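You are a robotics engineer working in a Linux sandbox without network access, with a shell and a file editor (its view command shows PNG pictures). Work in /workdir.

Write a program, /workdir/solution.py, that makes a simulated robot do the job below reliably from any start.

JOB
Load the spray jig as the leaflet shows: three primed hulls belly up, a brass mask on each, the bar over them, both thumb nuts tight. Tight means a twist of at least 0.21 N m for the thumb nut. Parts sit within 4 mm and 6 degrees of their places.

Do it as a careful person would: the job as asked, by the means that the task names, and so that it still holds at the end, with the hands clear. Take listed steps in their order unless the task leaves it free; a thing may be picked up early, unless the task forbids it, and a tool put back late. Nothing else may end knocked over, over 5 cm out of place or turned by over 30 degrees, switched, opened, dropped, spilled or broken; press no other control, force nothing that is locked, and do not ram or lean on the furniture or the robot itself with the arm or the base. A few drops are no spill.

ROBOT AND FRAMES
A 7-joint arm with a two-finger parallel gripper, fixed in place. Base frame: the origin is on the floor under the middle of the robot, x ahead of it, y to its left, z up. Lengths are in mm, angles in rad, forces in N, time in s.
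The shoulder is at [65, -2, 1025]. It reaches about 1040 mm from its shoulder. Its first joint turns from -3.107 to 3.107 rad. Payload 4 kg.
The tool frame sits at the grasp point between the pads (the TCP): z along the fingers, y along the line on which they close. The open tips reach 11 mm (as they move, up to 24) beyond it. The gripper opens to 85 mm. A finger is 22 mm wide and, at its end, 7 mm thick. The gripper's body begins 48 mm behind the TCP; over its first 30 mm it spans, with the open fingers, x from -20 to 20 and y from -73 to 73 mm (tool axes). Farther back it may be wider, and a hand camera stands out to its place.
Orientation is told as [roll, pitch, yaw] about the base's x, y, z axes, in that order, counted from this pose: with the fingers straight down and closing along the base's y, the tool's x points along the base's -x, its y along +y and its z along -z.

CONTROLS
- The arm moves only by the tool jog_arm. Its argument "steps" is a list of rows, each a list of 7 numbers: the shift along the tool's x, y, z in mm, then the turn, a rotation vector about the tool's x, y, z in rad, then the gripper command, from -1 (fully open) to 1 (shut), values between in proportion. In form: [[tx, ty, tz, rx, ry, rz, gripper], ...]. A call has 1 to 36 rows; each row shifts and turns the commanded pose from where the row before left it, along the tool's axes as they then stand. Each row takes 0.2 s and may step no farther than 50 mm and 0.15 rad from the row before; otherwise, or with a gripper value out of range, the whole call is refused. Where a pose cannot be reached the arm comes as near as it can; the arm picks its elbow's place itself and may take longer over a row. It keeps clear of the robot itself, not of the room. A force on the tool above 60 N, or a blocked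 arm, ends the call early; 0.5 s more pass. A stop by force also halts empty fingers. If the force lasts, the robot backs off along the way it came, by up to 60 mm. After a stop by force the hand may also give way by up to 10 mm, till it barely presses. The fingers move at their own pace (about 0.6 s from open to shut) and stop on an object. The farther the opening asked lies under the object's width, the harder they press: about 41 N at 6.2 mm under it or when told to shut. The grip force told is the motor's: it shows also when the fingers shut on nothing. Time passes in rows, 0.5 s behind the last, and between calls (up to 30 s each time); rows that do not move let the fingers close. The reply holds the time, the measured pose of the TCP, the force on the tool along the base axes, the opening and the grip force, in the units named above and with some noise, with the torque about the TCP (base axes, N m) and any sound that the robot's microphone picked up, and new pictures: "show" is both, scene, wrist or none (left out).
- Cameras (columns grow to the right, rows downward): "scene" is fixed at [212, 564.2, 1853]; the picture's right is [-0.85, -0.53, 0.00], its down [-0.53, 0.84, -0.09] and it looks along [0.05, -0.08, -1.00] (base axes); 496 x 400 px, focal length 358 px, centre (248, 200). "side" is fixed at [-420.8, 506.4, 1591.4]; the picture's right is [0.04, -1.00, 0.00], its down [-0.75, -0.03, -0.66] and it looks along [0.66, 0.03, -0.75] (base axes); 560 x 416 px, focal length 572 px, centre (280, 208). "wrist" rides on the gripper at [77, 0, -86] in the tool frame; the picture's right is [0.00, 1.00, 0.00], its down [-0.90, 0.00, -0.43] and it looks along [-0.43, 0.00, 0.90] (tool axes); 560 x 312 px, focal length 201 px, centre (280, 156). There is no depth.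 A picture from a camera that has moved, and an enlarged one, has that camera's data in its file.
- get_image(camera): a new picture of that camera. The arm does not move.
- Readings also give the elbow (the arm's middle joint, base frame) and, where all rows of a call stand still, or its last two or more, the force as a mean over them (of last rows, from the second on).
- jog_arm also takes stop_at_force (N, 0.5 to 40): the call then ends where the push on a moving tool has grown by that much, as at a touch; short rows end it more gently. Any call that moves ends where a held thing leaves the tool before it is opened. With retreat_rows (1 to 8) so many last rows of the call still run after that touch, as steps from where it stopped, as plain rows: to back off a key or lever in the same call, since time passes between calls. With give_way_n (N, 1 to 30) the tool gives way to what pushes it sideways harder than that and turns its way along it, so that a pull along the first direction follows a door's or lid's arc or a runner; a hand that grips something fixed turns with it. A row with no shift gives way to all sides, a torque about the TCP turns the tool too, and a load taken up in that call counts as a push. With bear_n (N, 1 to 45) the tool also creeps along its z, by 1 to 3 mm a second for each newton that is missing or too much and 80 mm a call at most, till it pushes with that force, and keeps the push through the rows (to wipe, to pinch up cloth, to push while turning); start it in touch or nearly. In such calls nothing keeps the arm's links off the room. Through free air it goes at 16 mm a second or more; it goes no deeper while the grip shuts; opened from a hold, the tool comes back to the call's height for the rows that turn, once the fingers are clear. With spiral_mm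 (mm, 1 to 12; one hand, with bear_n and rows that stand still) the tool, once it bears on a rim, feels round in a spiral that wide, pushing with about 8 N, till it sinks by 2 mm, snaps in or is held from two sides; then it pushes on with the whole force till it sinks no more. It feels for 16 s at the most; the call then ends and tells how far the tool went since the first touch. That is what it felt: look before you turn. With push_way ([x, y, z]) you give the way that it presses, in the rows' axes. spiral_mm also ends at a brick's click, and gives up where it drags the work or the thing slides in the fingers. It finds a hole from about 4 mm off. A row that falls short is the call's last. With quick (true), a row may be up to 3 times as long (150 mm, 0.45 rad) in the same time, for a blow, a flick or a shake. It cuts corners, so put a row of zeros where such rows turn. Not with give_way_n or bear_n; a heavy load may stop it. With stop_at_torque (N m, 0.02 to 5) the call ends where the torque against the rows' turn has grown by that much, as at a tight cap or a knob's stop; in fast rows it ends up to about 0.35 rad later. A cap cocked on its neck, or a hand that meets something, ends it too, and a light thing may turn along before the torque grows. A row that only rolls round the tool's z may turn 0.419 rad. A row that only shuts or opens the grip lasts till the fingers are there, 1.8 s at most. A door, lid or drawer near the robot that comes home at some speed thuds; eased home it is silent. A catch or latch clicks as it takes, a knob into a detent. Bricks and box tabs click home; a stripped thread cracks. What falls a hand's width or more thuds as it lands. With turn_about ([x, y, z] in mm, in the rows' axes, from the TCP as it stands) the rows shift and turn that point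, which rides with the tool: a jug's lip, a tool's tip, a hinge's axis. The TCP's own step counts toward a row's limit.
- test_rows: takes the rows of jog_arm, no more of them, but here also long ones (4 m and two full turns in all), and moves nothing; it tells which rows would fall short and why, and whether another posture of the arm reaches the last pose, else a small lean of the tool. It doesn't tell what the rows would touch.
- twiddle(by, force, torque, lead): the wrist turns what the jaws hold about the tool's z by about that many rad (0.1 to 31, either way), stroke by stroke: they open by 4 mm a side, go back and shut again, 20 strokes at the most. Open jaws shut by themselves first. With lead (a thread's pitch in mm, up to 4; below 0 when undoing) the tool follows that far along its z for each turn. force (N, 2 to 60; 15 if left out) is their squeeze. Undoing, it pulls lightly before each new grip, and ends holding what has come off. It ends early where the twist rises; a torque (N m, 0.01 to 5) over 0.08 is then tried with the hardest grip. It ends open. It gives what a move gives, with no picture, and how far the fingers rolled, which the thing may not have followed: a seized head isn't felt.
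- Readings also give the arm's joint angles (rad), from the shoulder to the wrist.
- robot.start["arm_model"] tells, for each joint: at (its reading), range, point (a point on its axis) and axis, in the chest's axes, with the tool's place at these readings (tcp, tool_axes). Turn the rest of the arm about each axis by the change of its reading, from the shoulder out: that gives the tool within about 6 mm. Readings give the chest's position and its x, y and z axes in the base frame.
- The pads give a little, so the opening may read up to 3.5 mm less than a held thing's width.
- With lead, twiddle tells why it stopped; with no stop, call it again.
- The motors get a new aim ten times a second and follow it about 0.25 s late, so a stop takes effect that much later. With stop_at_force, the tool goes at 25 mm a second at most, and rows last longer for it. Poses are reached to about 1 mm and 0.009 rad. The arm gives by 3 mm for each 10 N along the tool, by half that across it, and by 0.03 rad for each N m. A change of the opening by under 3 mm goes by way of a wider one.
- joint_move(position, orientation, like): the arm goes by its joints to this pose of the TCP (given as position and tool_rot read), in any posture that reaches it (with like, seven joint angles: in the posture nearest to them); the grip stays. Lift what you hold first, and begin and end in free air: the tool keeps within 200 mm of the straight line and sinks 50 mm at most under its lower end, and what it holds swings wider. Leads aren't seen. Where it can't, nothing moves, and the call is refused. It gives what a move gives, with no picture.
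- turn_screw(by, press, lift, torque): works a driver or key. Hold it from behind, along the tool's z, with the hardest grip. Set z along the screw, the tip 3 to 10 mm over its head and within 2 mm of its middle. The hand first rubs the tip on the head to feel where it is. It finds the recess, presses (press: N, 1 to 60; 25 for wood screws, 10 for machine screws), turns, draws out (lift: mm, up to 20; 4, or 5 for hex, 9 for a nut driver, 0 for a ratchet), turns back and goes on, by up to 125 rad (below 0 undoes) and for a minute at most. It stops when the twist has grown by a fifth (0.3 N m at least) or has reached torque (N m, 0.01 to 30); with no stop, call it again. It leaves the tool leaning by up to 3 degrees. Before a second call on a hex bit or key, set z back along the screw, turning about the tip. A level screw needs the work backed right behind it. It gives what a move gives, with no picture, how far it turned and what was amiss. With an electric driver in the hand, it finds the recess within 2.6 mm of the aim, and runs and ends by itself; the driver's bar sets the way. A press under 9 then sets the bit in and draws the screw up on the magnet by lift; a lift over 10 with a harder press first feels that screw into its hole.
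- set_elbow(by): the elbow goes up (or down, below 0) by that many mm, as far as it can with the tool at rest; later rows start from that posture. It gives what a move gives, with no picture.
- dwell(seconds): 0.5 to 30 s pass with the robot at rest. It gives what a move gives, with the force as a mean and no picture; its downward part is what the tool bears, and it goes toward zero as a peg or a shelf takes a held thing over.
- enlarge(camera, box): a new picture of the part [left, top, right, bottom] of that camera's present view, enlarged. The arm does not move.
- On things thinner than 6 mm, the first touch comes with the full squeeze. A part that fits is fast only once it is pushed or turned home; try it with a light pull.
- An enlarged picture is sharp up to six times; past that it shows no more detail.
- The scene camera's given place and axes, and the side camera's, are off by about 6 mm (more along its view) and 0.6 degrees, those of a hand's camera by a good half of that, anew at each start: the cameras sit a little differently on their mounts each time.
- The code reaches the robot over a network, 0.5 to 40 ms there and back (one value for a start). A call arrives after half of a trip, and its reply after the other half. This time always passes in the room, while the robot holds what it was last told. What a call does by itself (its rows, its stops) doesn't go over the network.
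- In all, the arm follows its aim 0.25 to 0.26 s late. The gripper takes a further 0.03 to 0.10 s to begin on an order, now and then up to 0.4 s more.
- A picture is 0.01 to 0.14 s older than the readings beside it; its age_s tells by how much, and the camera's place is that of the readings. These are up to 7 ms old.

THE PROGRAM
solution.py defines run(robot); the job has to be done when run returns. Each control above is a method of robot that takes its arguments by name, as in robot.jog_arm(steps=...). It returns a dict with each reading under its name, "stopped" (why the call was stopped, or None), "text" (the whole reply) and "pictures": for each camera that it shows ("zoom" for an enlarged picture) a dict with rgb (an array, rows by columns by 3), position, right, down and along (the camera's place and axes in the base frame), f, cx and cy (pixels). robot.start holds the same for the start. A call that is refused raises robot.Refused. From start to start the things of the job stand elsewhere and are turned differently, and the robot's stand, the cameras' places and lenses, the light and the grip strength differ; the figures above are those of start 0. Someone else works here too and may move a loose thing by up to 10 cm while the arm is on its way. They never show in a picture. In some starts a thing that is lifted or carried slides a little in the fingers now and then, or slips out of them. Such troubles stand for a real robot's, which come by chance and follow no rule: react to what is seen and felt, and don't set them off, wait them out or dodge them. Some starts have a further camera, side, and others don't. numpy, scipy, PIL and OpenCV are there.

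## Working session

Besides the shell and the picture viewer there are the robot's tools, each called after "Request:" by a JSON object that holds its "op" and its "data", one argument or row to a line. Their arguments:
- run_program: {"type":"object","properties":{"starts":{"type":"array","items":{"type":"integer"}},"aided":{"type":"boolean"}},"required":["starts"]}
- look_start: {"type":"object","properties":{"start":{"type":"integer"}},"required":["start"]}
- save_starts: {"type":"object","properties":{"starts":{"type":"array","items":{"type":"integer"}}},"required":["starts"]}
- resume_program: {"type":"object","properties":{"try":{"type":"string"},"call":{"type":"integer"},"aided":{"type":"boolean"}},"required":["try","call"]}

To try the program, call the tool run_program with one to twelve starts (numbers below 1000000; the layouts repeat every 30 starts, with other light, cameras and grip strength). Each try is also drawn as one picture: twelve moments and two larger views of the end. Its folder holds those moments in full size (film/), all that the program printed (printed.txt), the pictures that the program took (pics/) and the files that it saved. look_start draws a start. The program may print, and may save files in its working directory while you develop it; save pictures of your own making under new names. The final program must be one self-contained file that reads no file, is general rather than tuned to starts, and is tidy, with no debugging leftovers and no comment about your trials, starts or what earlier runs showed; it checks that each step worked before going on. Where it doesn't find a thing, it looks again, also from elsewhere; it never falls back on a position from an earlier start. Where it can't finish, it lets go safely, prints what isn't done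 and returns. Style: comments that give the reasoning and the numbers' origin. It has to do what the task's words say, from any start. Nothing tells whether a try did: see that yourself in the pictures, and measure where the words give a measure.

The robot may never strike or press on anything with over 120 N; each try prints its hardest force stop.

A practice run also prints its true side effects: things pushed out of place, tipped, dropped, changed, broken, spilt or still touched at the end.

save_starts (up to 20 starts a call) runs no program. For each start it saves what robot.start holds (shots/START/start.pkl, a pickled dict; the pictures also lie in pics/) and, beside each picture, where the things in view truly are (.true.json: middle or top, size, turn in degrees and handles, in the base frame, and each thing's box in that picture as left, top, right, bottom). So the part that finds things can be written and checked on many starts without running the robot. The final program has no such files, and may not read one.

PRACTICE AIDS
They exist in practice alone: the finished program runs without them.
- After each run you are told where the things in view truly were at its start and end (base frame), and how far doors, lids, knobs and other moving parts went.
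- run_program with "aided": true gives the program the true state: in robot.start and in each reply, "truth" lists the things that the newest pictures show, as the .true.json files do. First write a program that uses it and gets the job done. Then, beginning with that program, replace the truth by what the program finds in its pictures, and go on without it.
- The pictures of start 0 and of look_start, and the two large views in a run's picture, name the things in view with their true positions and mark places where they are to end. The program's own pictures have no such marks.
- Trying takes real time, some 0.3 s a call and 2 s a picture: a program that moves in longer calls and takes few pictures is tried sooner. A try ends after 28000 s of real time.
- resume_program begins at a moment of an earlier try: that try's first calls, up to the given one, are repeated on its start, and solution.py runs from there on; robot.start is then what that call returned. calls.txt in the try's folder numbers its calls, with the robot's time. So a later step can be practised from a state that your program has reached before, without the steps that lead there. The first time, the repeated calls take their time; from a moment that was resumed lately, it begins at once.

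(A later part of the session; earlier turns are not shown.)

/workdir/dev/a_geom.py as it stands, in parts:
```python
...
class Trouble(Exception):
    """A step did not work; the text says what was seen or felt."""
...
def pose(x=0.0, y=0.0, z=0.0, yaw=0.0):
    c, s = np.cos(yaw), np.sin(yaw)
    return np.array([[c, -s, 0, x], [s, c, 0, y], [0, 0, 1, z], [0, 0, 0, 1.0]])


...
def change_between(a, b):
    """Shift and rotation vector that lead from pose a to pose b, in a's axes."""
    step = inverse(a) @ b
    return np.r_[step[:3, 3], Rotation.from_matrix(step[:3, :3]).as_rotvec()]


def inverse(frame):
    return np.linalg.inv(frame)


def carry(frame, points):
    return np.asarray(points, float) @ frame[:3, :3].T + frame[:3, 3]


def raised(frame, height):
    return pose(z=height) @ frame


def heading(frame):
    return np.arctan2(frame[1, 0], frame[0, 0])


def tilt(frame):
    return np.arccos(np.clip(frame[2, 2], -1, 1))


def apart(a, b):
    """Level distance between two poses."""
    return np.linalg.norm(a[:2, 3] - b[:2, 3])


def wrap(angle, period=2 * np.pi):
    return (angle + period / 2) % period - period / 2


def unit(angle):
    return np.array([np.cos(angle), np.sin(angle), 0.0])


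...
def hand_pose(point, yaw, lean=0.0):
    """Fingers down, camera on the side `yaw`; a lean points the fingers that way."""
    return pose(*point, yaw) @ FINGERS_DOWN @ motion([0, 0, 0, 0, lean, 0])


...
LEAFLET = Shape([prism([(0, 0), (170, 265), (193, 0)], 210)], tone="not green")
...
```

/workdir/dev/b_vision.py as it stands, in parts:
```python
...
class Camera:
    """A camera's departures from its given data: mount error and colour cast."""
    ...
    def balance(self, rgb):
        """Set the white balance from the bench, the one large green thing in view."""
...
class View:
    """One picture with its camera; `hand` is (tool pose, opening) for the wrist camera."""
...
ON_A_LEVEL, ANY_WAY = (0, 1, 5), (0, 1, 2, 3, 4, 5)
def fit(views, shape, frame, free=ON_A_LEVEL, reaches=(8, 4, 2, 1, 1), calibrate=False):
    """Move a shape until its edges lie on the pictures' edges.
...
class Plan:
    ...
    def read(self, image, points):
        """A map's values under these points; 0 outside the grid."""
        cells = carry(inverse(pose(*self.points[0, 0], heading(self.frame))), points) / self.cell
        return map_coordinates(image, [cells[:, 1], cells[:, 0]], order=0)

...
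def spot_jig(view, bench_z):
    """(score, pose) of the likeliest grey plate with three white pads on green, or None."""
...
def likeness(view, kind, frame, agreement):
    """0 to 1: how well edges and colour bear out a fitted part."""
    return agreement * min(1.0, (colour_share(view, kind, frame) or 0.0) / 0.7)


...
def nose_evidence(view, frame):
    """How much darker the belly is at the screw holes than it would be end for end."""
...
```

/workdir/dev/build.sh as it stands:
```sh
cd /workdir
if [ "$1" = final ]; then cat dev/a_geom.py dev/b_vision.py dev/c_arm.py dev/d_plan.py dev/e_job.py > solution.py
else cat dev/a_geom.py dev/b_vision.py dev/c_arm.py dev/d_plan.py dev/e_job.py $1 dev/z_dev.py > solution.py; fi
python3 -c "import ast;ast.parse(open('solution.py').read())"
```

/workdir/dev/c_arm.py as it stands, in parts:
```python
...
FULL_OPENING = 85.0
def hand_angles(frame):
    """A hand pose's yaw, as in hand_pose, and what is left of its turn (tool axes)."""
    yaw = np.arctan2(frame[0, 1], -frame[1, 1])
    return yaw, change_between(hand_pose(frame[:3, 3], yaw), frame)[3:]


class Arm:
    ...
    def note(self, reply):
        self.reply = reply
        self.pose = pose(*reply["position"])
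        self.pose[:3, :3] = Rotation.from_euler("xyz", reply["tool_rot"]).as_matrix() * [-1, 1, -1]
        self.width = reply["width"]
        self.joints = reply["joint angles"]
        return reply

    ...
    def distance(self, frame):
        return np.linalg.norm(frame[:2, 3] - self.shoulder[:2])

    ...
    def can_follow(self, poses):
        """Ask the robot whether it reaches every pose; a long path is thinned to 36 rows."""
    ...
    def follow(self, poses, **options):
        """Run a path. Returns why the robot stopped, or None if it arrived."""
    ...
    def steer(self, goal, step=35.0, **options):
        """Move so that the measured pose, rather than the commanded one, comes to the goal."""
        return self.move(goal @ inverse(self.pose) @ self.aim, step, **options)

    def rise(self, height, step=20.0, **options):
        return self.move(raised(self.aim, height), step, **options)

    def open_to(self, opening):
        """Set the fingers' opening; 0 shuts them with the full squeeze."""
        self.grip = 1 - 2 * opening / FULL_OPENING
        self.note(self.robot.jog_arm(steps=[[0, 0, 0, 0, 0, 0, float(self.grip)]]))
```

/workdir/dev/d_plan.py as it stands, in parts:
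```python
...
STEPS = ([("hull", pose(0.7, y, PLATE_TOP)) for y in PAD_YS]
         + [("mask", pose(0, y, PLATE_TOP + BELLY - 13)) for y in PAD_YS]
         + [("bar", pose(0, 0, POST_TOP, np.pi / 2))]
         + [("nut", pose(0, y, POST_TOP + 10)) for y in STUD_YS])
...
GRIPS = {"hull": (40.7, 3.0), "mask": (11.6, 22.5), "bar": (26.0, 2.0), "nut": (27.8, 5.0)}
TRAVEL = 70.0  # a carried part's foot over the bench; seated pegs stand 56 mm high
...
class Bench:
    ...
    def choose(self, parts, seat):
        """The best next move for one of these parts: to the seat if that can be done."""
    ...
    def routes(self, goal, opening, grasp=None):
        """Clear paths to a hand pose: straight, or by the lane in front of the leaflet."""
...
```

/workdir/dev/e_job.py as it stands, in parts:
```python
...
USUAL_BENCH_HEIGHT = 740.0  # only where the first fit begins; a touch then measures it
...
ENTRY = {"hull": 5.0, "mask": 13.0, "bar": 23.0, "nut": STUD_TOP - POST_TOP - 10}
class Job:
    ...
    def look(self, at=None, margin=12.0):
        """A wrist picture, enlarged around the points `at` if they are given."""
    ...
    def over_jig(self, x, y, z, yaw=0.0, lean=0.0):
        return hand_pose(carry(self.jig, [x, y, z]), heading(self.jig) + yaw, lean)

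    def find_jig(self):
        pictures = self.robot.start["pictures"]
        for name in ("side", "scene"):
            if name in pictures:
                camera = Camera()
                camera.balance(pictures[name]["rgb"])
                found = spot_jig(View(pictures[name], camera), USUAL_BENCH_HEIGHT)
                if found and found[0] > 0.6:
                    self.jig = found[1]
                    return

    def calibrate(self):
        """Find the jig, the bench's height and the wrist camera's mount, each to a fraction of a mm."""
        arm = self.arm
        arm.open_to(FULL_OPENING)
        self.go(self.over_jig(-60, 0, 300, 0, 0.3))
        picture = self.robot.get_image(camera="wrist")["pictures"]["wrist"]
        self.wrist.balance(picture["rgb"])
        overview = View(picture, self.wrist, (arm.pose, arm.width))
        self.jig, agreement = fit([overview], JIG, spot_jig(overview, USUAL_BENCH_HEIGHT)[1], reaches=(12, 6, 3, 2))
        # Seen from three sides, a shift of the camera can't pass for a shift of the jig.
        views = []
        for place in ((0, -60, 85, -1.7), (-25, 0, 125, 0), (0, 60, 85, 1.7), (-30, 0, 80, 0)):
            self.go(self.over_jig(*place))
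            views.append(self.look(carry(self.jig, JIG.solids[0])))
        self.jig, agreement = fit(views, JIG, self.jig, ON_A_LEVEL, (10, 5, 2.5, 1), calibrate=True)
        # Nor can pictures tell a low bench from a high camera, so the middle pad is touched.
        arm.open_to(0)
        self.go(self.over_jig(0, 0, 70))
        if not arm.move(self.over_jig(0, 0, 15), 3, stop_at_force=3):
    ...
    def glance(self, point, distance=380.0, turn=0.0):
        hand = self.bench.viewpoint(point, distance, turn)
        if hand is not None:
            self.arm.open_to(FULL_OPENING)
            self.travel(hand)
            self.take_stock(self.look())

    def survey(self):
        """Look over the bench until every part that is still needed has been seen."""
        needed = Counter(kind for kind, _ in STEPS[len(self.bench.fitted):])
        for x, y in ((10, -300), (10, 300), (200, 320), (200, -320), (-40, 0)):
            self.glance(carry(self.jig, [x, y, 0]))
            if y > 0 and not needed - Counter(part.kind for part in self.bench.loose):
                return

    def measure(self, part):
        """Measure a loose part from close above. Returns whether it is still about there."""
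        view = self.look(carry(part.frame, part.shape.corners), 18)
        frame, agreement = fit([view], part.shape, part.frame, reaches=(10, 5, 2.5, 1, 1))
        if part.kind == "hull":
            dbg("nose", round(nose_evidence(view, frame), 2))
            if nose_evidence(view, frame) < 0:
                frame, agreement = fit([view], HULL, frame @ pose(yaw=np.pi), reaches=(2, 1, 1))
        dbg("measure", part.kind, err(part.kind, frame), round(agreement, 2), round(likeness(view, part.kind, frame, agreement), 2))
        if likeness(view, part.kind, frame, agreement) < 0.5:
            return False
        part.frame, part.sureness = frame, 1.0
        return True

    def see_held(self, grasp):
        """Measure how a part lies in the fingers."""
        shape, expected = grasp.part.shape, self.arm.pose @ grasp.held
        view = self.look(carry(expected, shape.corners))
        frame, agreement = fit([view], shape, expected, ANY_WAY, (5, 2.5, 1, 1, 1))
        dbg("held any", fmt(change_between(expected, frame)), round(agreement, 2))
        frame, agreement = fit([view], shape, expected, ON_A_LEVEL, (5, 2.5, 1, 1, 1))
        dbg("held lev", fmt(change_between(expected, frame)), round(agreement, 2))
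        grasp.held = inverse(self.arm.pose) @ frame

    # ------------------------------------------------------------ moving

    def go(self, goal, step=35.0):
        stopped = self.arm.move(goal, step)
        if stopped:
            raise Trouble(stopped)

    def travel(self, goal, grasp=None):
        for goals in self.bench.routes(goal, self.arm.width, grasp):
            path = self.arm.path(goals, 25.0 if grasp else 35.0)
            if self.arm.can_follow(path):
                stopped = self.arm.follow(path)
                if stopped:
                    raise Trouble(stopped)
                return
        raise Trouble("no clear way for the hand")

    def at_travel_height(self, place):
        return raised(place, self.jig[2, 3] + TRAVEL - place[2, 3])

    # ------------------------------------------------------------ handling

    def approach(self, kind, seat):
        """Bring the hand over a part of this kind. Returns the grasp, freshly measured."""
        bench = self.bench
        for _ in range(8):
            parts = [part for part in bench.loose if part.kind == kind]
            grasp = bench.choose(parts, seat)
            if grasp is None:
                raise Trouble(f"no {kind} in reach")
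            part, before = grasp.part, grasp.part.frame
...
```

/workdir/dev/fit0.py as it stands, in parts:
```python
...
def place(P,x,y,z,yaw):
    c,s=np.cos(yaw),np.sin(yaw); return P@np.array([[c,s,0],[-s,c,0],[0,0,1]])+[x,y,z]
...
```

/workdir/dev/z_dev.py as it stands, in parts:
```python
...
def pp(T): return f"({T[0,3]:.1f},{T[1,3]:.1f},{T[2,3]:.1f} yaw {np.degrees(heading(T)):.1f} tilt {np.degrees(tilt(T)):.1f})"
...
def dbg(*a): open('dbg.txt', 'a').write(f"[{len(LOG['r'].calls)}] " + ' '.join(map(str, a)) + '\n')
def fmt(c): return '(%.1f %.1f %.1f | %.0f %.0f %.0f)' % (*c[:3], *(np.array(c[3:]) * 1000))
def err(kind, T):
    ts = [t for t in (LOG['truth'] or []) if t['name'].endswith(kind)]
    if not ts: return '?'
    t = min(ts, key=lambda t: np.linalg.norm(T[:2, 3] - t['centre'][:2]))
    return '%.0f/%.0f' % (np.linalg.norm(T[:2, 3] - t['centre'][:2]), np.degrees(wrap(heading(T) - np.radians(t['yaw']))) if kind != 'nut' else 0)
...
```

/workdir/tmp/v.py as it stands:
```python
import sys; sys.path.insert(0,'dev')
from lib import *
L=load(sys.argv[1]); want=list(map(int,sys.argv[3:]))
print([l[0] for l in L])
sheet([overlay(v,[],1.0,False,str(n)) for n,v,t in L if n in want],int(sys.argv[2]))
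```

View /workdir/tmp/a.png

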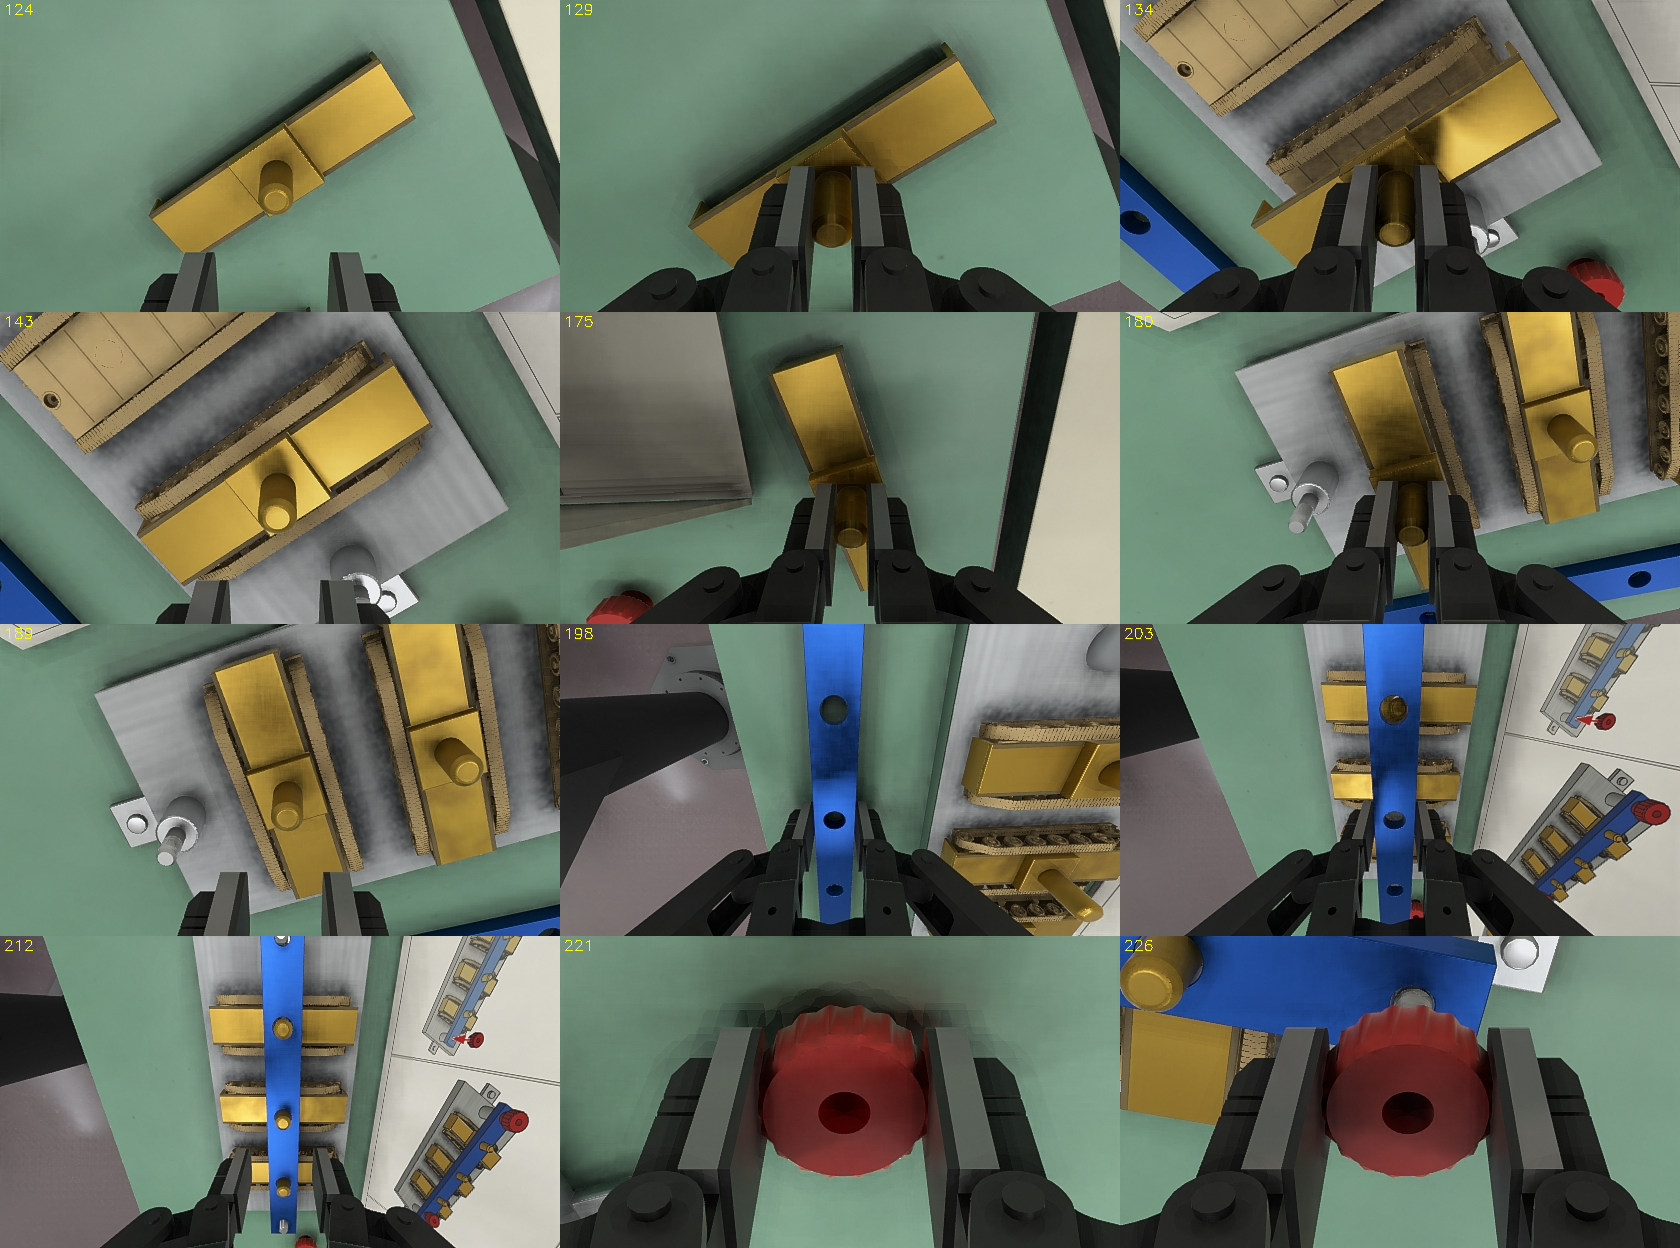

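```bash
cd /workdir && python3 - <<'E'
p='/workdir/dev/e_job.py'; s=open(p).read()
a=s.index('    def find_jig(self):'); b=s.index('    def calibrate(self):')
s=s[:a]+'''    def find_jig(self):
        """Find the jig roughly; where the arm hides it, swing the hand aside and look again."""
        pictures = self.robot.start["pictures"]
        for bearing in (0.6, 0.0, 1.2, -0.6, 1.8, None):
            for name in ("side", "scene", "wrist"):
                if name in pictures:
                    camera = Camera()
                    camera.balance(pictures[name]["rgb"])
                    found = spot_jig(View(pictures[name], camera), USUAL_BENCH_HEIGHT)
                    if found and found[0] > 0.6:
                        self.jig = found[1]
                        return
            if bearing is not None:
                self.swing_to(self.lookout(bearing))
                pictures = {name: self.robot.get_image(camera=name)["pictures"][name] for name in pictures}
        raise Trouble("the jig was not found")

    def lookout(self, bearing):
        """A hand pose near the robot and 100 mm higher than the leaflet, looking outward."""
        x, y, _ = self.arm.shoulder + 420 * unit(bearing)
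        return hand_pose([x, y, USUAL_BENCH_HEIGHT + LEAFLET.size[2] + 100], bearing, 0.3)

    def swing_to(self, goal):
        """Move high over the bench, around the robot rather than through it."""
        start, end = self.arm.bearing(self.arm.aim), self.arm.bearing(goal)
        vias = [self.lookout((start + end) / 2)] if abs(end - start) > 0.8 else []
        self.run_path(self.arm.path(vias + [goal], 35.0))

'''+s[b:]
s=s.replace("self.go(self.over_jig(-60, 0, 300, 0, 0.3))","self.swing_to(self.over_jig(-60, 0, 300, 0, 0.3))")
a=s.index('    def see_held(self'); 
s=s[:a]+'''    def see_held(self, grasp):
        """Measure how a part lies in the fingers."""
        shape, expected = grasp.part.shape, self.arm.pose @ grasp.held
        view = self.look(carry(expected, shape.corners))
        x, y, z = self.arm.pose[:3, :3].T
        ways = np.array([[*x, 0, 0, 0], [*y, 0, 0, 0], [*z, 0, 0, 0], [0, 0, 0, *y], [0, 0, 0, *expected[:3, 2]]]).T
        frame, agreement = fit([view], shape, expected, ways, (6, 3, 1.5, 1, 1))
        dbg("held 5", fmt(change_between(expected, frame)), round(agreement, 2))
        frame, agreement = fit([view], shape, expected, ON_A_LEVEL, (6, 3, 1.5, 1, 1))
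        dbg("held 3", fmt(change_between(expected, frame)), round(agreement, 2), "w", self.arm.width)
        grasp.held = inverse(self.arm.pose) @ frame

    # ------------------------------------------------------------ moving

    def run_path(self, path, **options):
        stopped = self.arm.follow(path, **options)
        if stopped:
            raise Trouble(stopped)

    def go(self, goal, step=35.0):
        self.run_path(self.arm.path([goal], step))

    def travel(self, goal, grasp=None):
        for goals in self.bench.routes(goal, self.arm.width, grasp):
            path = self.arm.path(goals, 25.0 if grasp else 35.0)
            if self.arm.can_follow(path):
                return self.run_path(path)
            dbg("cannot follow", len(goals))
        raise Trouble("no clear way for the hand")

    def at_travel_height(self, place):
        return raised(place, self.jig[2, 3] + TRAVEL - place[2, 3])

    # ------------------------------------------------------------ handling

    def hover(self, part, hand, opening):
        """Bring the hand over a pose at a part. Returns the part's shift, or None if it is far."""
        before = part.frame
        self.arm.open_to(opening)
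        self.travel(raised(hand, TRAVEL))
        if not self.measure(part):
            self.bench.loose.remove(part)
            self.glance(before[:3, 3])
            return None
        if apart(before, part.frame) > 8 or abs(wrap(heading(part.frame) - heading(before))) > 0.1:
            return None
        return part.frame @ inverse(before)

    def pull_round(self, part, first, last):
        shift = self.hover(part, first, 0)
        if shift is not None:
            if not self.arm.steer(shift @ first, 5, stop_at_force=6):
                self.arm.steer(shift @ last, 4, stop_at_force=12)
                self.arm.steer(shift @ pose(*((first - last)[:3, 3] / 6)) @ last, 4)
            self.arm.rise(TRAVEL)
            self.glance(part.frame[:3, 3])

    def approach(self, kind, seat):
        """Bring the hand over a part of this kind. Returns the grasp, freshly measured."""
        bench = self.bench
        for _ in range(10):
            parts = [part for part in bench.loose if part.kind == kind]
            grasp = bench.choose(parts, seat)
            if grasp:
                dbg("plan", kind, f"D{self.arm.distance(grasp.part.frame):.0f} lean {np.pi - tilt(grasp.hand):.1f} cost {grasp.cost:.1f}", grasp.final)
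                shift = self.hover(grasp.part, grasp.hand, grasp.opening)
                if shift is not None:
                    grasp.hand = shift @ grasp.hand
                    return grasp
                continue
            pull = parts and kind == "hull" and bench.pull(parts[0])
            if pull:
                dbg("pull")
                self.pull_round(parts[0], *pull)
            else:
                self.survey()
        raise Trouble(f"no {kind} could be reached")

    def take(self, grasp):
        arm, kind = self.arm, grasp.part.kind
        for height in (12, 0):
            if arm.steer(raised(grasp.hand, height), 5, stop_at_force=6):
                raise Trouble(f"the fingers met something beside the {kind}")
        arm.open_to(0)
        if abs(arm.width - GRIPS[kind][0]) > 4:
            raise Trouble(f"the fingers shut to {arm.width:.0f} mm, which is not the {kind}")
        self.see_held(grasp)
        self.go(raised(arm.aim, TRAVEL), 12)

    def lower(self, grasp, entry):
        """Bring a held part down on its place till it bears. Returns how far above it stopped."""
        arm = self.arm
        self.travel(self.at_travel_height(grasp.place) @ inverse(grasp.held), grasp)
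        self.go(raised(grasp.place, entry + 9) @ inverse(grasp.held), 10)
        self.see_held(grasp)
        for height in (entry + 5, entry + 2):
            arm.steer(raised(grasp.place, height) @ inverse(grasp.held), 3, stop_at_force=4)
        stopped = arm.steer(raised(grasp.place, -4) @ inverse(grasp.held), 2, stop_at_force=4)
        dbg("  down", fmt(change_between(grasp.place, arm.pose @ grasp.held)), str(stopped)[:60])
        return (arm.pose @ grasp.held)[2, 3] - grasp.place[2, 3]

    def let_go(self, grasp):
        arm = self.arm
        arm.open_to(GRIPS[grasp.part.kind][0] + 8)
        arm.rise(TRAVEL, 10)

    def screw_on(self, grasp):
        arm = self.arm
        for _ in range(4):
            reply = arm.note(self.robot.twiddle(by=20, force=15, torque=0.3, lead=1.25))
            arm.aim = arm.pose.copy()
            arm.grip = 1 - 2 * arm.width / FULL_OPENING
            dbg("twiddle", reply["fingers rolled"], reply["stopped"], reply["position"])
            if reply["stopped"]:
                break
        arm.open_to(0)
        t0, y0 = arm.reply["torque"][2], hand_angles(arm.pose)[0]
        for k in range(6):
            arm.follow([arm.aim @ pose(yaw=0.004 * k) for k in range(6)], stop_at_torque=0.3)
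            dbg("   twist", round(arm.reply["torque"][2] - t0, 2), round(hand_angles(arm.pose)[0] - y0, 3), arm.reply["stopped"], arm.joints[6])
            if abs(arm.reply["torque"][2] - t0) > 0.26:
                break

    def load(self, kind, seat):
        for _ in range(6):
            grasp = self.approach(kind, seat)
            part = grasp.part
            try:
                self.take(grasp)
                self.lower(grasp, ENTRY[kind] if grasp.final else 0)
            except Trouble as t:
                dbg("TROUBLE", t, self.arm.width, pp(inverse(self.jig) @ self.arm.pose))
                self.look()
                self.let_go(grasp)
                self.bench.loose.remove(part)
                self.glance((self.arm.pose @ grasp.held)[:3, 3] * [1, 1, 0] + [0, 0, self.jig[2, 3]])
                continue
            if kind == "nut" and grasp.final:
                self.screw_on(grasp)
            self.let_go(grasp)
            part.frame = grasp.place
            view = self.look(carry(part.frame, part.shape.corners))
            frame, agreement = fit([view], part.shape, part.frame, ON_A_LEVEL, (4, 2, 1, 1))
            dbg("  put", fmt(change_between(part.frame, frame)), round(agreement, 2), err(kind, frame))
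            if grasp.final:
                self.bench.loose.remove(part)
                self.bench.fitted.append(part)
                return
        raise Trouble("gave up")


def run(robot):
    job = Job(robot)
    job.find_jig()
    job.calibrate()
    job.survey()
    for kind, seat in STEPS:
        job.load(kind, job.jig @ seat)
'''
s=s.replace('''        if part.kind == "hull":
            dbg("nose", round(nose_evidence(view, frame), 2))
''','''        if part.kind == "nut":
            frame = pose(*frame[:3, 3], heading(part.frame))
        if part.kind == "hull":
''').replace('''round(agreement, 2), round(likeness(view, part.kind, frame, agreement), 2))''','''round(agreement, 2), round(nose_evidence(view, frame), 2) if part.kind == "hull" else "")''')
open(p,'w').write(s)
E
sh dev/build.sh
```

```text
(no output)
```

Request:
{"op": "run_program", "data": {
  "starts": [1,2,3,14],
  "aided": true
}}

```text
start 1: the program ran to its end; ended at 262 s after 149 calls; force stops 0; side effects: none; picture: runs/012_start1/film.png
truly, at the start (base frame, mm): primed hull middle [797.0, 468.0, 749.0], turned -98.0 degrees; brass belly mask middle [543.0, -114.0, 761.0], turned 64.0 degrees; primed hull middle [547.0, 512.0, 749.0], turned 71.0 degrees; brass belly mask middle [638.0, -137.0, 761.0], turned -92.0 degrees; primed hull middle [617.0, 384.0, 749.0], turned -70.0 degrees; brass belly mask middle [752.0, -152.0, 761.0], turned -161.0 degrees; clamp bar middle [508.0, 126.0, 745.0], turned -91.0 degrees; thumb nut middle [535.0, 294.0, 749.0], turned -172.0 degrees; thumb nut middle [711.0, 67.0, 749.0], turned -21.0 degrees
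truly, at the end (base frame, mm): primed hull middle [630.0, 196.0, 761.0], turned 0.0 degrees; brass belly mask middle [630.0, 130.0, 774.0], turned 0.0 degrees; primed hull middle [630.0, 64.0, 761.0], turned 0.0 degrees; brass belly mask middle [629.0, 64.0, 774.0], turned 0.0 degrees; primed hull middle [630.0, 130.0, 761.0], turned 0.0 degrees; brass belly mask middle [752.0, -152.0, 761.0], turned -161.0 degrees; clamp bar middle [508.0, 126.0, 745.0], turned -91.0 degrees; thumb nut middle [535.0, 294.0, 749.0], turned -172.0 degrees; thumb nut middle [711.0, 67.0, 749.0], turned -21.0 degrees; spray jig leaflet middle [842.0, 146.0, 873.0], turned -90.0 degrees; blue t-shirt middle [633.0, -502.0, 762.0]
Traceback (most recent call last):
  File "solution.py", line 1223, in run
    try: _run(r)
         ~~~~^^^
  File "solution.py", line 1195, in run
    job.load(kind, job.jig @ seat)
    ~~~~~~~~^^^^^^^^^^^^^^^^^^^^^^
  File "solution.py", line 1163, in load
    grasp = self.approach(kind, seat)
  File "solution.py", line 1103, in approach
    shift = self.hover(grasp.part, grasp.hand, grasp.opening)
  File "solution.py", line 1077, in hover
    self.travel(raised(hand, TRAVEL))
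    ~~~~~~~~~~~^^^^^^^^^^^^^^^^^^^^^^
  File "solution.py", line 1064, in travel
    return self.run_path(path)
           ~~~~~~~~~~~~~^^^^^^
  File "solution.py", line 1055, in run_path
    raise Trouble(stopped)
<run_path>.Trouble: the arm fell short

cpu 38

start 2: the program ran to its end; ended at 806 s after 287 calls; force stops 0; side effects: none; picture: runs/012_start2/film.png
truly, at the start (base frame, mm): primed hull middle [276.0, 339.0, 749.0], turned 107.0 degrees; brass belly mask middle [666.0, -24.0, 761.0], turned -39.0 degrees; primed hull middle [343.0, 431.0, 749.0], turned 46.0 degrees; brass belly mask middle [771.0, 12.0, 761.0], turned 154.0 degrees; primed hull middle [480.0, 574.0, 749.0], turned -151.0 degrees; brass belly mask middle [898.0, 158.0, 761.0], turned 35.0 degrees; clamp bar middle [444.0, 153.0, 745.0], turned 128.0 degrees; thumb nut middle [403.0, 379.0, 749.0], turned 11.0 degrees; thumb nut middle [684.0, -130.0, 749.0], turned 98.0 degrees; side slide middle [174.0, 469.0, 750.0], turned -40.0 degrees; side slide middle [270.0, 564.0, 750.0], turned -49.0 degrees; spray jig leaflet middle [717.0, 335.0, 873.0], turned -45.0 degrees; hull core insert middle [138.0, 555.0, 756.0], turned 129.0 degrees
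truly, at the end (base frame, mm): primed hull middle [567.0, 184.0, 761.0], turned 45.0 degrees; brass belly mask middle [612.0, 137.0, 774.0], turned 45.0 degrees; primed hull middle [612.0, 137.0, 761.0], turned 45.0 degrees; brass belly mask middle [566.0, 184.0, 774.0], turned -135.0 degrees; primed hull middle [520.0, 231.0, 761.0], turned 45.0 degrees; brass belly mask middle [519.0, 230.0, 774.0], turned -135.0 degrees; clamp bar middle [566.0, 184.0, 778.0], turned 135.0 degrees; thumb nut middle [484.0, 266.0, 792.0], turned -65.0 degrees; thumb nut middle [648.0, 102.0, 792.0], turned 82.0 degrees; spray jig leaflet middle [717.0, 335.0, 873.0], turned -45.0 degrees; side slide middle [270.0, 564.0, 750.0], turned -49.0 degrees; side slide middle [174.0, 469.0, 750.0], turned -40.0 degrees
cpu 63

start 3: the program ran to its end; ended at 182 s after 104 calls; force stops 0; side effects: none; picture: runs/012_start3/film.png
truly, at the start (base frame, mm): primed hull middle [156.0, 557.0, 749.0], turned -40.0 degrees; brass belly mask middle [692.0, 227.0, 761.0], turned -139.0 degrees; primed hull middle [253.0, 707.0, 749.0], turned -38.0 degrees; brass belly mask middle [596.0, 319.0, 761.0], turned -44.0 degrees; primed hull middle [340.0, 786.0, 749.0], turned -99.0 degrees; brass belly mask middle [633.0, 373.0, 761.0], turned -46.0 degrees; clamp bar middle [353.0, 356.0, 745.0], turned -33.0 degrees; thumb nut middle [233.0, 481.0, 749.0], turned -138.0 degrees; thumb nut middle [590.0, 253.0, 749.0], turned -114.0 degrees; side slide middle [33.0, 751.0, 750.0], turned -40.0 degrees
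truly, at the end (base frame, mm): primed hull middle [471.0, 420.0, 761.0], turned 45.0 degrees; brass belly mask middle [692.0, 227.0, 761.0], turned -139.0 degrees; primed hull middle [424.0, 467.0, 761.0], turned 45.0 degrees; brass belly mask middle [596.0, 319.0, 761.0], turned -44.0 degrees; primed hull middle [340.0, 786.0, 749.0], turned -99.0 degrees; brass belly mask middle [633.0, 373.0, 761.0], turned -46.0 degrees; clamp bar middle [353.0, 356.0, 745.0], turned -33.0 degrees; thumb nut middle [233.0, 481.0, 749.0], turned -138.0 degrees; thumb nut middle [590.0, 253.0, 749.0], turned -114.0 degrees; blue t-shirt middle [873.0, 22.0, 762.0]; folded green t-shirt middle [693.0, -140.0, 792.0], turned -45.0 degrees; folded orange t-shirt middle [701.0, -140.0, 771.0], turned -44.0 degrees; spray jig leaflet middle [575.0, 618.0, 873.0], turned -45.0 degrees; folded green t-shirt middle [696.0, -137.0, 750.0], turned -46.0 degrees
Traceback (most recent call last):
  File "solution.py", line 1223, in run
    try: _run(r)
         ~~~~^^^
  File "solution.py", line 1195, in run
    job.load(kind, job.jig @ seat)
    ~~~~~~~~^^^^^^^^^^^^^^^^^^^^^^
  File "solution.py", line 1163, in load
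    grasp = self.approach(kind, seat)
  File "solution.py", line 1113, in approach
    self.survey()
    ~~~~~~~~~~~^^
  File "solution.py", line 1019, in survey
    self.glance(carry(self.jig, [x, y, 0]))
    ~~~~~~~~~~~^^^^^^^^^^^^^^^^^^^^^^^^^^^^
  File "solution.py", line 1012, in glance
    self.travel(hand)
    ~~~~~~~~~~~^^^^^^
  File "solution.py", line 1064, in travel
    return self.run_path(path)
           ~~~~~~~~~~~~~^^^^^^
  File "solution.py", line 1055, in run_path
    raise Trouble(stopped)
<run_path>.Trouble: the arm fell short

cpu 32

start 14: the program ran to its end; ended at 227 s after 146 calls; force stops 0; side effects: none; picture: runs/012_start14/film.png
truly, at the start (base frame, mm): primed hull middle [486.0, 303.0, 749.0], turned 79.0 degrees; brass belly mask middle [528.0, -157.0, 761.0], turned 135.0 degrees; primed hull middle [656.0, 361.0, 749.0], turned 59.0 degrees; brass belly mask middle [580.0, -70.0, 761.0], turned -6.0 degrees; primed hull middle [835.0, 357.0, 749.0], turned -72.0 degrees; brass belly mask middle [713.0, -239.0, 761.0], turned 151.0 degrees; clamp bar middle [479.0, 39.0, 745.0], turned -94.0 degrees; thumb nut middle [421.0, 323.0, 749.0], turned 65.0 degrees; thumb nut middle [575.0, -251.0, 749.0], turned -165.0 degrees; spray jig leaflet middle [786.0, 70.0, 873.0], turned -91.0 degrees
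truly, at the end (base frame, mm): primed hull middle [581.0, 80.0, 761.0], turned 1.0 degrees; brass belly mask middle [528.0, -157.0, 761.0], turned 135.0 degrees; primed hull middle [580.0, 14.0, 761.0], turned 0.0 degrees; brass belly mask middle [580.0, -70.0, 761.0], turned -6.0 degrees; primed hull middle [835.0, 357.0, 749.0], turned -72.0 degrees; brass belly mask middle [713.0, -239.0, 761.0], turned 151.0 degrees; clamp bar middle [479.0, 39.0, 745.0], turned -94.0 degrees; thumb nut middle [421.0, 323.0, 749.0], turned 65.0 degrees; thumb nut middle [575.0, -251.0, 749.0], turned -165.0 degrees; side slide middle [640.0, 558.0, 750.0], turned -94.0 degrees; spray jig leaflet middle [786.0, 70.0, 873.0], turned -91.0 degrees; brass gate block middle [655.0, 645.0, 753.0], turned -80.0 degrees; side slide middle [505.0, 558.0, 750.0], turned -85.0 degrees; hull core insert middle [540.0, 645.0, 756.0], turned 84.0 degrees
Traceback (most recent call last):
  File "solution.py", line 1223, in run
    try: _run(r)
         ~~~~^^^
  File "solution.py", line 1195, in run
    job.load(kind, job.jig @ seat)
    ~~~~~~~~^^^^^^^^^^^^^^^^^^^^^^
  File "solution.py", line 1163, in load
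    grasp = self.approach(kind, seat)
  File "solution.py", line 1114, in approach
    raise Trouble(f"no {kind} could be reached")
<run_path>.Trouble: no hull could be reached

cpu 50
```

```bash
cd /workdir; for s in 1 3 14; do echo "== $s"; tail -n 9 runs/012_start$s/dbg.txt | cut -c1-170; done; echo == 2; grep -E "plan|TROUBLE|twi|down" runs/012_start2/dbg.txt | sed 's/stopped in row.*//' | cut -c1-100
cat > tmp/lg.py <<'E'
import pickle,sys,numpy as np
start,calls=pickle.load(open(f'runs/{sys.argv[1]}/log.pkl','rb'))
a,b=int(sys.argv[2]),int(sys.argv[3])
for i,(n,k,r) in list(enumerate(calls,1))[a-1:b]:
    if isinstance(r,tuple): print(i,n,r); continue
    if n=='test_rows': print(i,n,len(k['steps']),r['text'][:300].replace('\n',' | ')); continue
    if 'position' in r: print(i,n,len(k.get('steps',[])),r['t'],r['position'],np.round(r['tool_rot'],2),np.round(r['joint angles'],2),r['width'],r['ft_force'],(r['stopped'] or '')[:150],r['text'].split('chest axes')[1].split('\n',1)[1:] if not r['stopped'] else '')
    else: print(i,n)
E
python3 tmp/lg.py 012_start1 147 149; python3 tmp/lg.py 012_start3 101 104
```

```text
== 1
[127] plan mask D496 lean 0.0 cost 0.0 True
[131] measure mask 1/-0 0.93 
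[135] held 5 (-0.5 -1.6 -0.2 | -62 -14 -8) 0.92
[135] held 3 (-0.5 -0.3 0.0 | -0 0 5) 0.98 w 11.4
[140] held 5 (0.1 -2.3 -0.0 | -108 -24 -20) 0.89
[140] held 3 (0.1 -0.2 -0.0 | -0 -0 -3) 0.98 w 11.4
[143]   down (0.3 -0.4 0.0 | 1 4 -1) stopped in row 10: the force on the tool changed by as much 
[146]   put (0.2 -0.5 0.0 | 0 0 -2) 0.83 1/-0
[146] plan mask D708 lean 0.0 cost 0.0 True
== 3
[82]   put (-3.2 0.6 0.0 | 0 0 -7) 0.81 1/-0
[82] plan hull D658 lean 0.0 cost 1.1 True
[86] measure hull 1/-0 0.99 1.16
[90] held 5 (-1.5 -0.3 0.7 | 0 -3 -1) 0.98
[90] held 3 (-1.7 -0.2 -0.0 | 0 0 -2) 0.97 w 41.1
[95] held 5 (0.2 0.6 0.6 | -0 5 -3) 0.95
[95] held 3 (0.0 0.6 -0.0 | -0 -0 -2) 0.85 w 41.1
[98]   down (-0.2 -0.1 0.1 | -7 -2 3) stopped in row 6: the force on the tool changed by as much a
[101]   put (-0.1 -0.1 0.0 | 0 0 3) 1.0 0/0
== 14
[122] pull
[126] measure hull 1/180 0.0 0.68
[130] stock n1/0 m1/1 b1/-180 n1/0 h1/180 m3/1 m1/-179
[130] pull
[134] measure hull 1/180 0.0 0.3
[138] stock n1/0 m1/1 b1/-180 n1/0 h1/180 m2/-179 m3/0
[138] pull
[142] measure hull 1/180 0.0 0.8
[146] stock n1/0 m1/1 b1/-180 n1/0 h1/180 m1/-179 m3/1
== 2
[36] plan hull D517 lean 0.0 cost 0.7 True
[43] TROUBLE the fingers shut to 0 mm, which is not the hull 0.1 (30.0,333.1,25.4 yaw 1.6 tilt 179.7
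[50] plan hull D593 lean 0.0 cost 0.7 True
[54] plan hull D594 lean 0.0 cost 0.7 True
[70]   down (0.1 0.1 0.5 | -0 3 -0) 
[73] plan hull D403 lean 0.0 cost 0.2 True
[89]   down (0.6 0.1 -0.4 | -0 -2 3) 
[92] plan hull D713 lean 0.0 cost 2.2 True
[108]   down (0.4 0.5 -0.2 | -0 -1 3) 
[111] plan mask D608 lean 0.0 cost 0.0 True
[127]   down (-0.0 -0.2 4.4 | -6 -1 -0) 
[130] plan mask D713 lean 0.1 cost 1.0 True
[139] TROUBLE 
[146] plan mask D715 lean 0.1 cost 1.0 True
[151] TROUBLE the fingers met something beside the mask 27.6 (27.9,-265.8,60.7 yaw -43.5 tilt 173.8)
[158] plan mask D715 lean 0.1 cost 1.0 True
[174]   down (-0.2 -0.4 3.9 | -0 0 1) 
[177] plan mask D853 lean 1.0 cost 10.9 False
[193]   down (0.3 -0.5 1.0 | -1 -1 -3) 
[196] plan mask D647 lean 0.0 cost 0.0 True
[212]   down (-0.3 -0.2 0.1 | -2 3 1) 
[215] plan bar D416 lean 0.0 cost 0.3 True
[231]   down (0.1 0.0 17.9 | 4 0 1) 
[234] plan nut D638 lean 0.0 cost 0.0 True
[250]   down (-0.0 0.1 6.9 | -5 2 -0) 
[251] twiddle 17.977 None [647.6, 101.7, 816.6]
[252] twiddle 15.882 None [647.9, 102.0, 813.7]
[253] twiddle 3.927 the twist at the wrist rose to the torque asked for [647.7, 101.7, 813.6]
[255]    twist 0.31 -0.011 None -0.051
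[258] plan nut D512 lean 0.0 cost 0.0 True
[274]   down (-0.0 0.1 7.8 | -5 1 -1) 
[275] twiddle 17.628 None [483.6, 265.6, 816.8]
[276] twiddle 15.708 None [483.4, 265.7, 814.5]
[277] twiddle 4.276 the twist at the wrist rose to the torque asked for [483.7, 266.0, 814.0]
[279]    twist 0.08 -0.01 None -0.478
[280]    twist 0.25 -0.033 None -0.497
[281]    twist 0.15 -0.048 None -0.51
[282]    twist -0.1 -0.057 
[283]    twist 0.12 -0.066 
[284]    twist 0.07 -0.082 None -0.541
147 jog_arm 1 258.8 [630.5, 129.4, 869.4] [ 0.  -0.   1.8] [ 0.66  0.95  0.95  1.24 -0.76  1.31 -1.08] 27.9 [-0.2, -0.7, -0.7]  []
148 test_rows 9 every row is in reach
149 jog_arm 12 261.8 [747.6, -152.2, 860.7] [-0.    0.01  2.92] [-0.09  1.2   0.69  0.48 -0.64  1.56  0.16] 27.9 [-0.9, 0.9, 0.0]  []
101 enlarge
102 jog_arm 1 178.4 [425.7, 466.0, 846.2] [ 0.01  0.   -2.35] [ 0.99  0.85  0.17  1.22 -0.14  1.09 -0.02] 84.9 [0.3, -0.7, -0.2]  []
103 test_rows 11 every row is in reach
104 jog_arm 14 181.8 [591.6, 209.1, 1015.3] [-0.01  0.21 -2.36] [ 0.42  0.52  0.17  1.3  -0.21  1.16  0.57] 84.9 [-0.2, 0.6, -0.4]  []
```

```bash
cd /workdir && sed -n '/^\[111\] plan/,/^\[177\] plan/p;/^\[215\] plan/,/^\[234\] plan/p' runs/012_start2/dbg.txt | cut -c1-150; python3 tmp/lg.py 012_start2 138 139 | cut -c1-330; python3 - <<'E'
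import pickle
start,calls=pickle.load(open('/workdir/runs/012_start2/log.pkl','rb'))
for i in [253,254,255]+list(range(277,285)):
    r=calls[i-1][2]; print(i,r['t'],r['tool_rot'],r['torque'],r['ft_force'],r['width'],r['grip_force'],r['stopped'])
E
python3 tmp/v.py 012_start2 3 124 130 171 177 228 234 186 190 196 > /dev/null; cp tmp/a.png tmp/b.png; python3 tmp/v.py 012_start14 2 126 130 >/dev/null
```

```text
[111] plan mask D608 lean 0.0 cost 0.0 True
[115] measure mask 1/-180 0.81 
[119] held 5 (1.2 -0.5 1.6 | 34 -46 -11) 0.99
[119] held 3 (1.2 -0.8 0.0 | -0 -0 -6) 0.95 w 12.2
[124] held 5 (0.3 6.4 -15.5 | -30 42 9) 0.81
[124] held 3 (-0.5 2.7 -0.0 | -0 0 2) 0.57 w 12.2
[127]   down (-0.0 -0.2 4.4 | -6 -1 -0) stopped in row 8: the force on the tool changed by as much a
[130]   put (-0.1 -1.0 0.0 | 0 0 15) 0.51 1/180
[130] plan mask D713 lean 0.1 cost 1.0 True
[134] measure mask 1/0 0.72 
[138] held 5 (1.2 0.0 -4.0 | -12 24 1) 0.87
[138] held 3 (1.1 -0.5 0.0 | 0 0 -14) 0.88 w 12.2
[139] TROUBLE stopped in row 7: the held thing left the tool; the commanded pose is now the measured one 0.1 (22.7,-265.4,112.9 yaw -43.4 tilt 174.2)
[146] stock m1/180 n1/0 m1/-0 n1/0 b3/0
[146] plan mask D715 lean 0.1 cost 1.0 True
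[150] measure mask 0/0 0.78 
[151] TROUBLE the fingers met something beside the mask 27.6 (27.9,-265.8,60.7 yaw -43.5 tilt 173.8)
[158] stock m1/180 n1/0 m1/-0 n1/0 b3/0
[158] plan mask D715 lean 0.1 cost 1.0 True
[162] measure mask 1/0 0.75 
[166] held 5 (1.5 -0.1 -3.7 | -31 52 21) 0.88
[166] held 3 (1.6 -0.4 -0.0 | 0 0 0) 0.84 w 11.8
[171] held 5 (-0.3 4.9 -14.7 | 6 -10 -4) 0.86
[171] held 3 (-0.7 1.4 0.0 | -0 0 -21) 0.56 w 11.8
[174]   down (-0.2 -0.4 3.9 | -0 0 1) stopped in row 9: the force on the tool changed by as much a
[177]   put (-1.1 0.6 0.0 | -0 0 -43) 0.79 1/-2
[177] plan mask D853 lean 1.0 cost 10.9 False
[215] plan bar D416 lean 0.0 cost 0.3 True
[219] measure bar 1/0 0.99 
[223] held 5 (1.0 -0.8 -1.0 | -0 3 -1) 0.98
[223] held 3 (0.9 -0.8 0.0 | -0 -0 -2) 1.0 w 25.9
[228] held 5 (0.1 0.1 -0.8 | 0 -2 0) 1.0
[228] held 3 (-0.1 0.0 -0.0 | 0 -0 -0) 0.97 w 25.9
[231]   down (0.1 0.0 17.9 | 4 0 1) stopped in row 6: the force on the tool changed by as much a
[234]   put (0.1 0.1 0.0 | 0 0 4) 0.87 0/0
[234] plan nut D638 lean 0.0 cost 0.0 True
138 enlarge
139 jog_arm 9 240.7 [769.6, 12.7, 852.9] [ 0.    0.1  -3.11] [ 0.03  1.08  0.05  0.7  -0.05  1.27  0.03] 0.1 [0.2, 0.4, 0.4] stopped in row 7: the held thing left the tool; the commanded pose is now the measured one 
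253 583.1 [0.007, -0.005, 0.653] [-0.01, 0.01, -0.02] [-0.5, -0.1, -0.3] 41.4 0.0 the twist at the wrist rose to the torque asked for
254 584.0 [0.007, -0.005, 0.653] [0.0, 0.03, -0.08] [1.3, 0.9, -0.1] 27.1 35.6 None
255 587.3 [0.009, -0.005, 0.642] [0.04, 0.13, 0.23] [0.0, 0.4, 0.3] 27.5 35.9 None
277 787.4 [-0.009, -0.016, 0.752] [0.0, 0.03, 0.0] [-0.4, 0.5, 0.6] 41.5 0.0 the twist at the wrist rose to the torque asked for
278 788.3 [-0.01, -0.016, 0.752] [-0.22, -0.17, 0.01] [-0.6, 0.3, 0.3] 27.8 35.8 None
279 790.8 [-0.007, -0.018, 0.742] [0.18, 0.03, 0.09] [0.3, -0.3, 0.3] 27.8 35.1 None
280 793.0 [-0.003, -0.018, 0.719] [-0.08, -0.1, 0.26] [0.0, -0.1, 0.4] 27.8 36.1 None
281 795.1 [-0.004, -0.019, 0.704] [0.22, 0.11, 0.16] [1.1, 0.2, -0.3] 27.8 35.4 None
282 796.7 [-0.005, -0.019, 0.695] [0.05, -0.05, -0.09] [0.0, 0.0, 0.0] 27.8 36.3 stopped in row 3: the torque grew by the amount asked; the commanded pose is now the measured one
283 799.1 [-0.004, -0.021, 0.686] [-0.3, -0.11, 0.13] [-0.3, 0.1, 0.1] 27.8 36.1 stopped in row 6: the torque grew by the amount asked; the commanded pose is now the measured one
284 802.1 [-0.003, -0.021, 0.67] [0.19, 0.09, 0.08] [1.0, 1.5, -0.2] 27.8 36.1 None
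```

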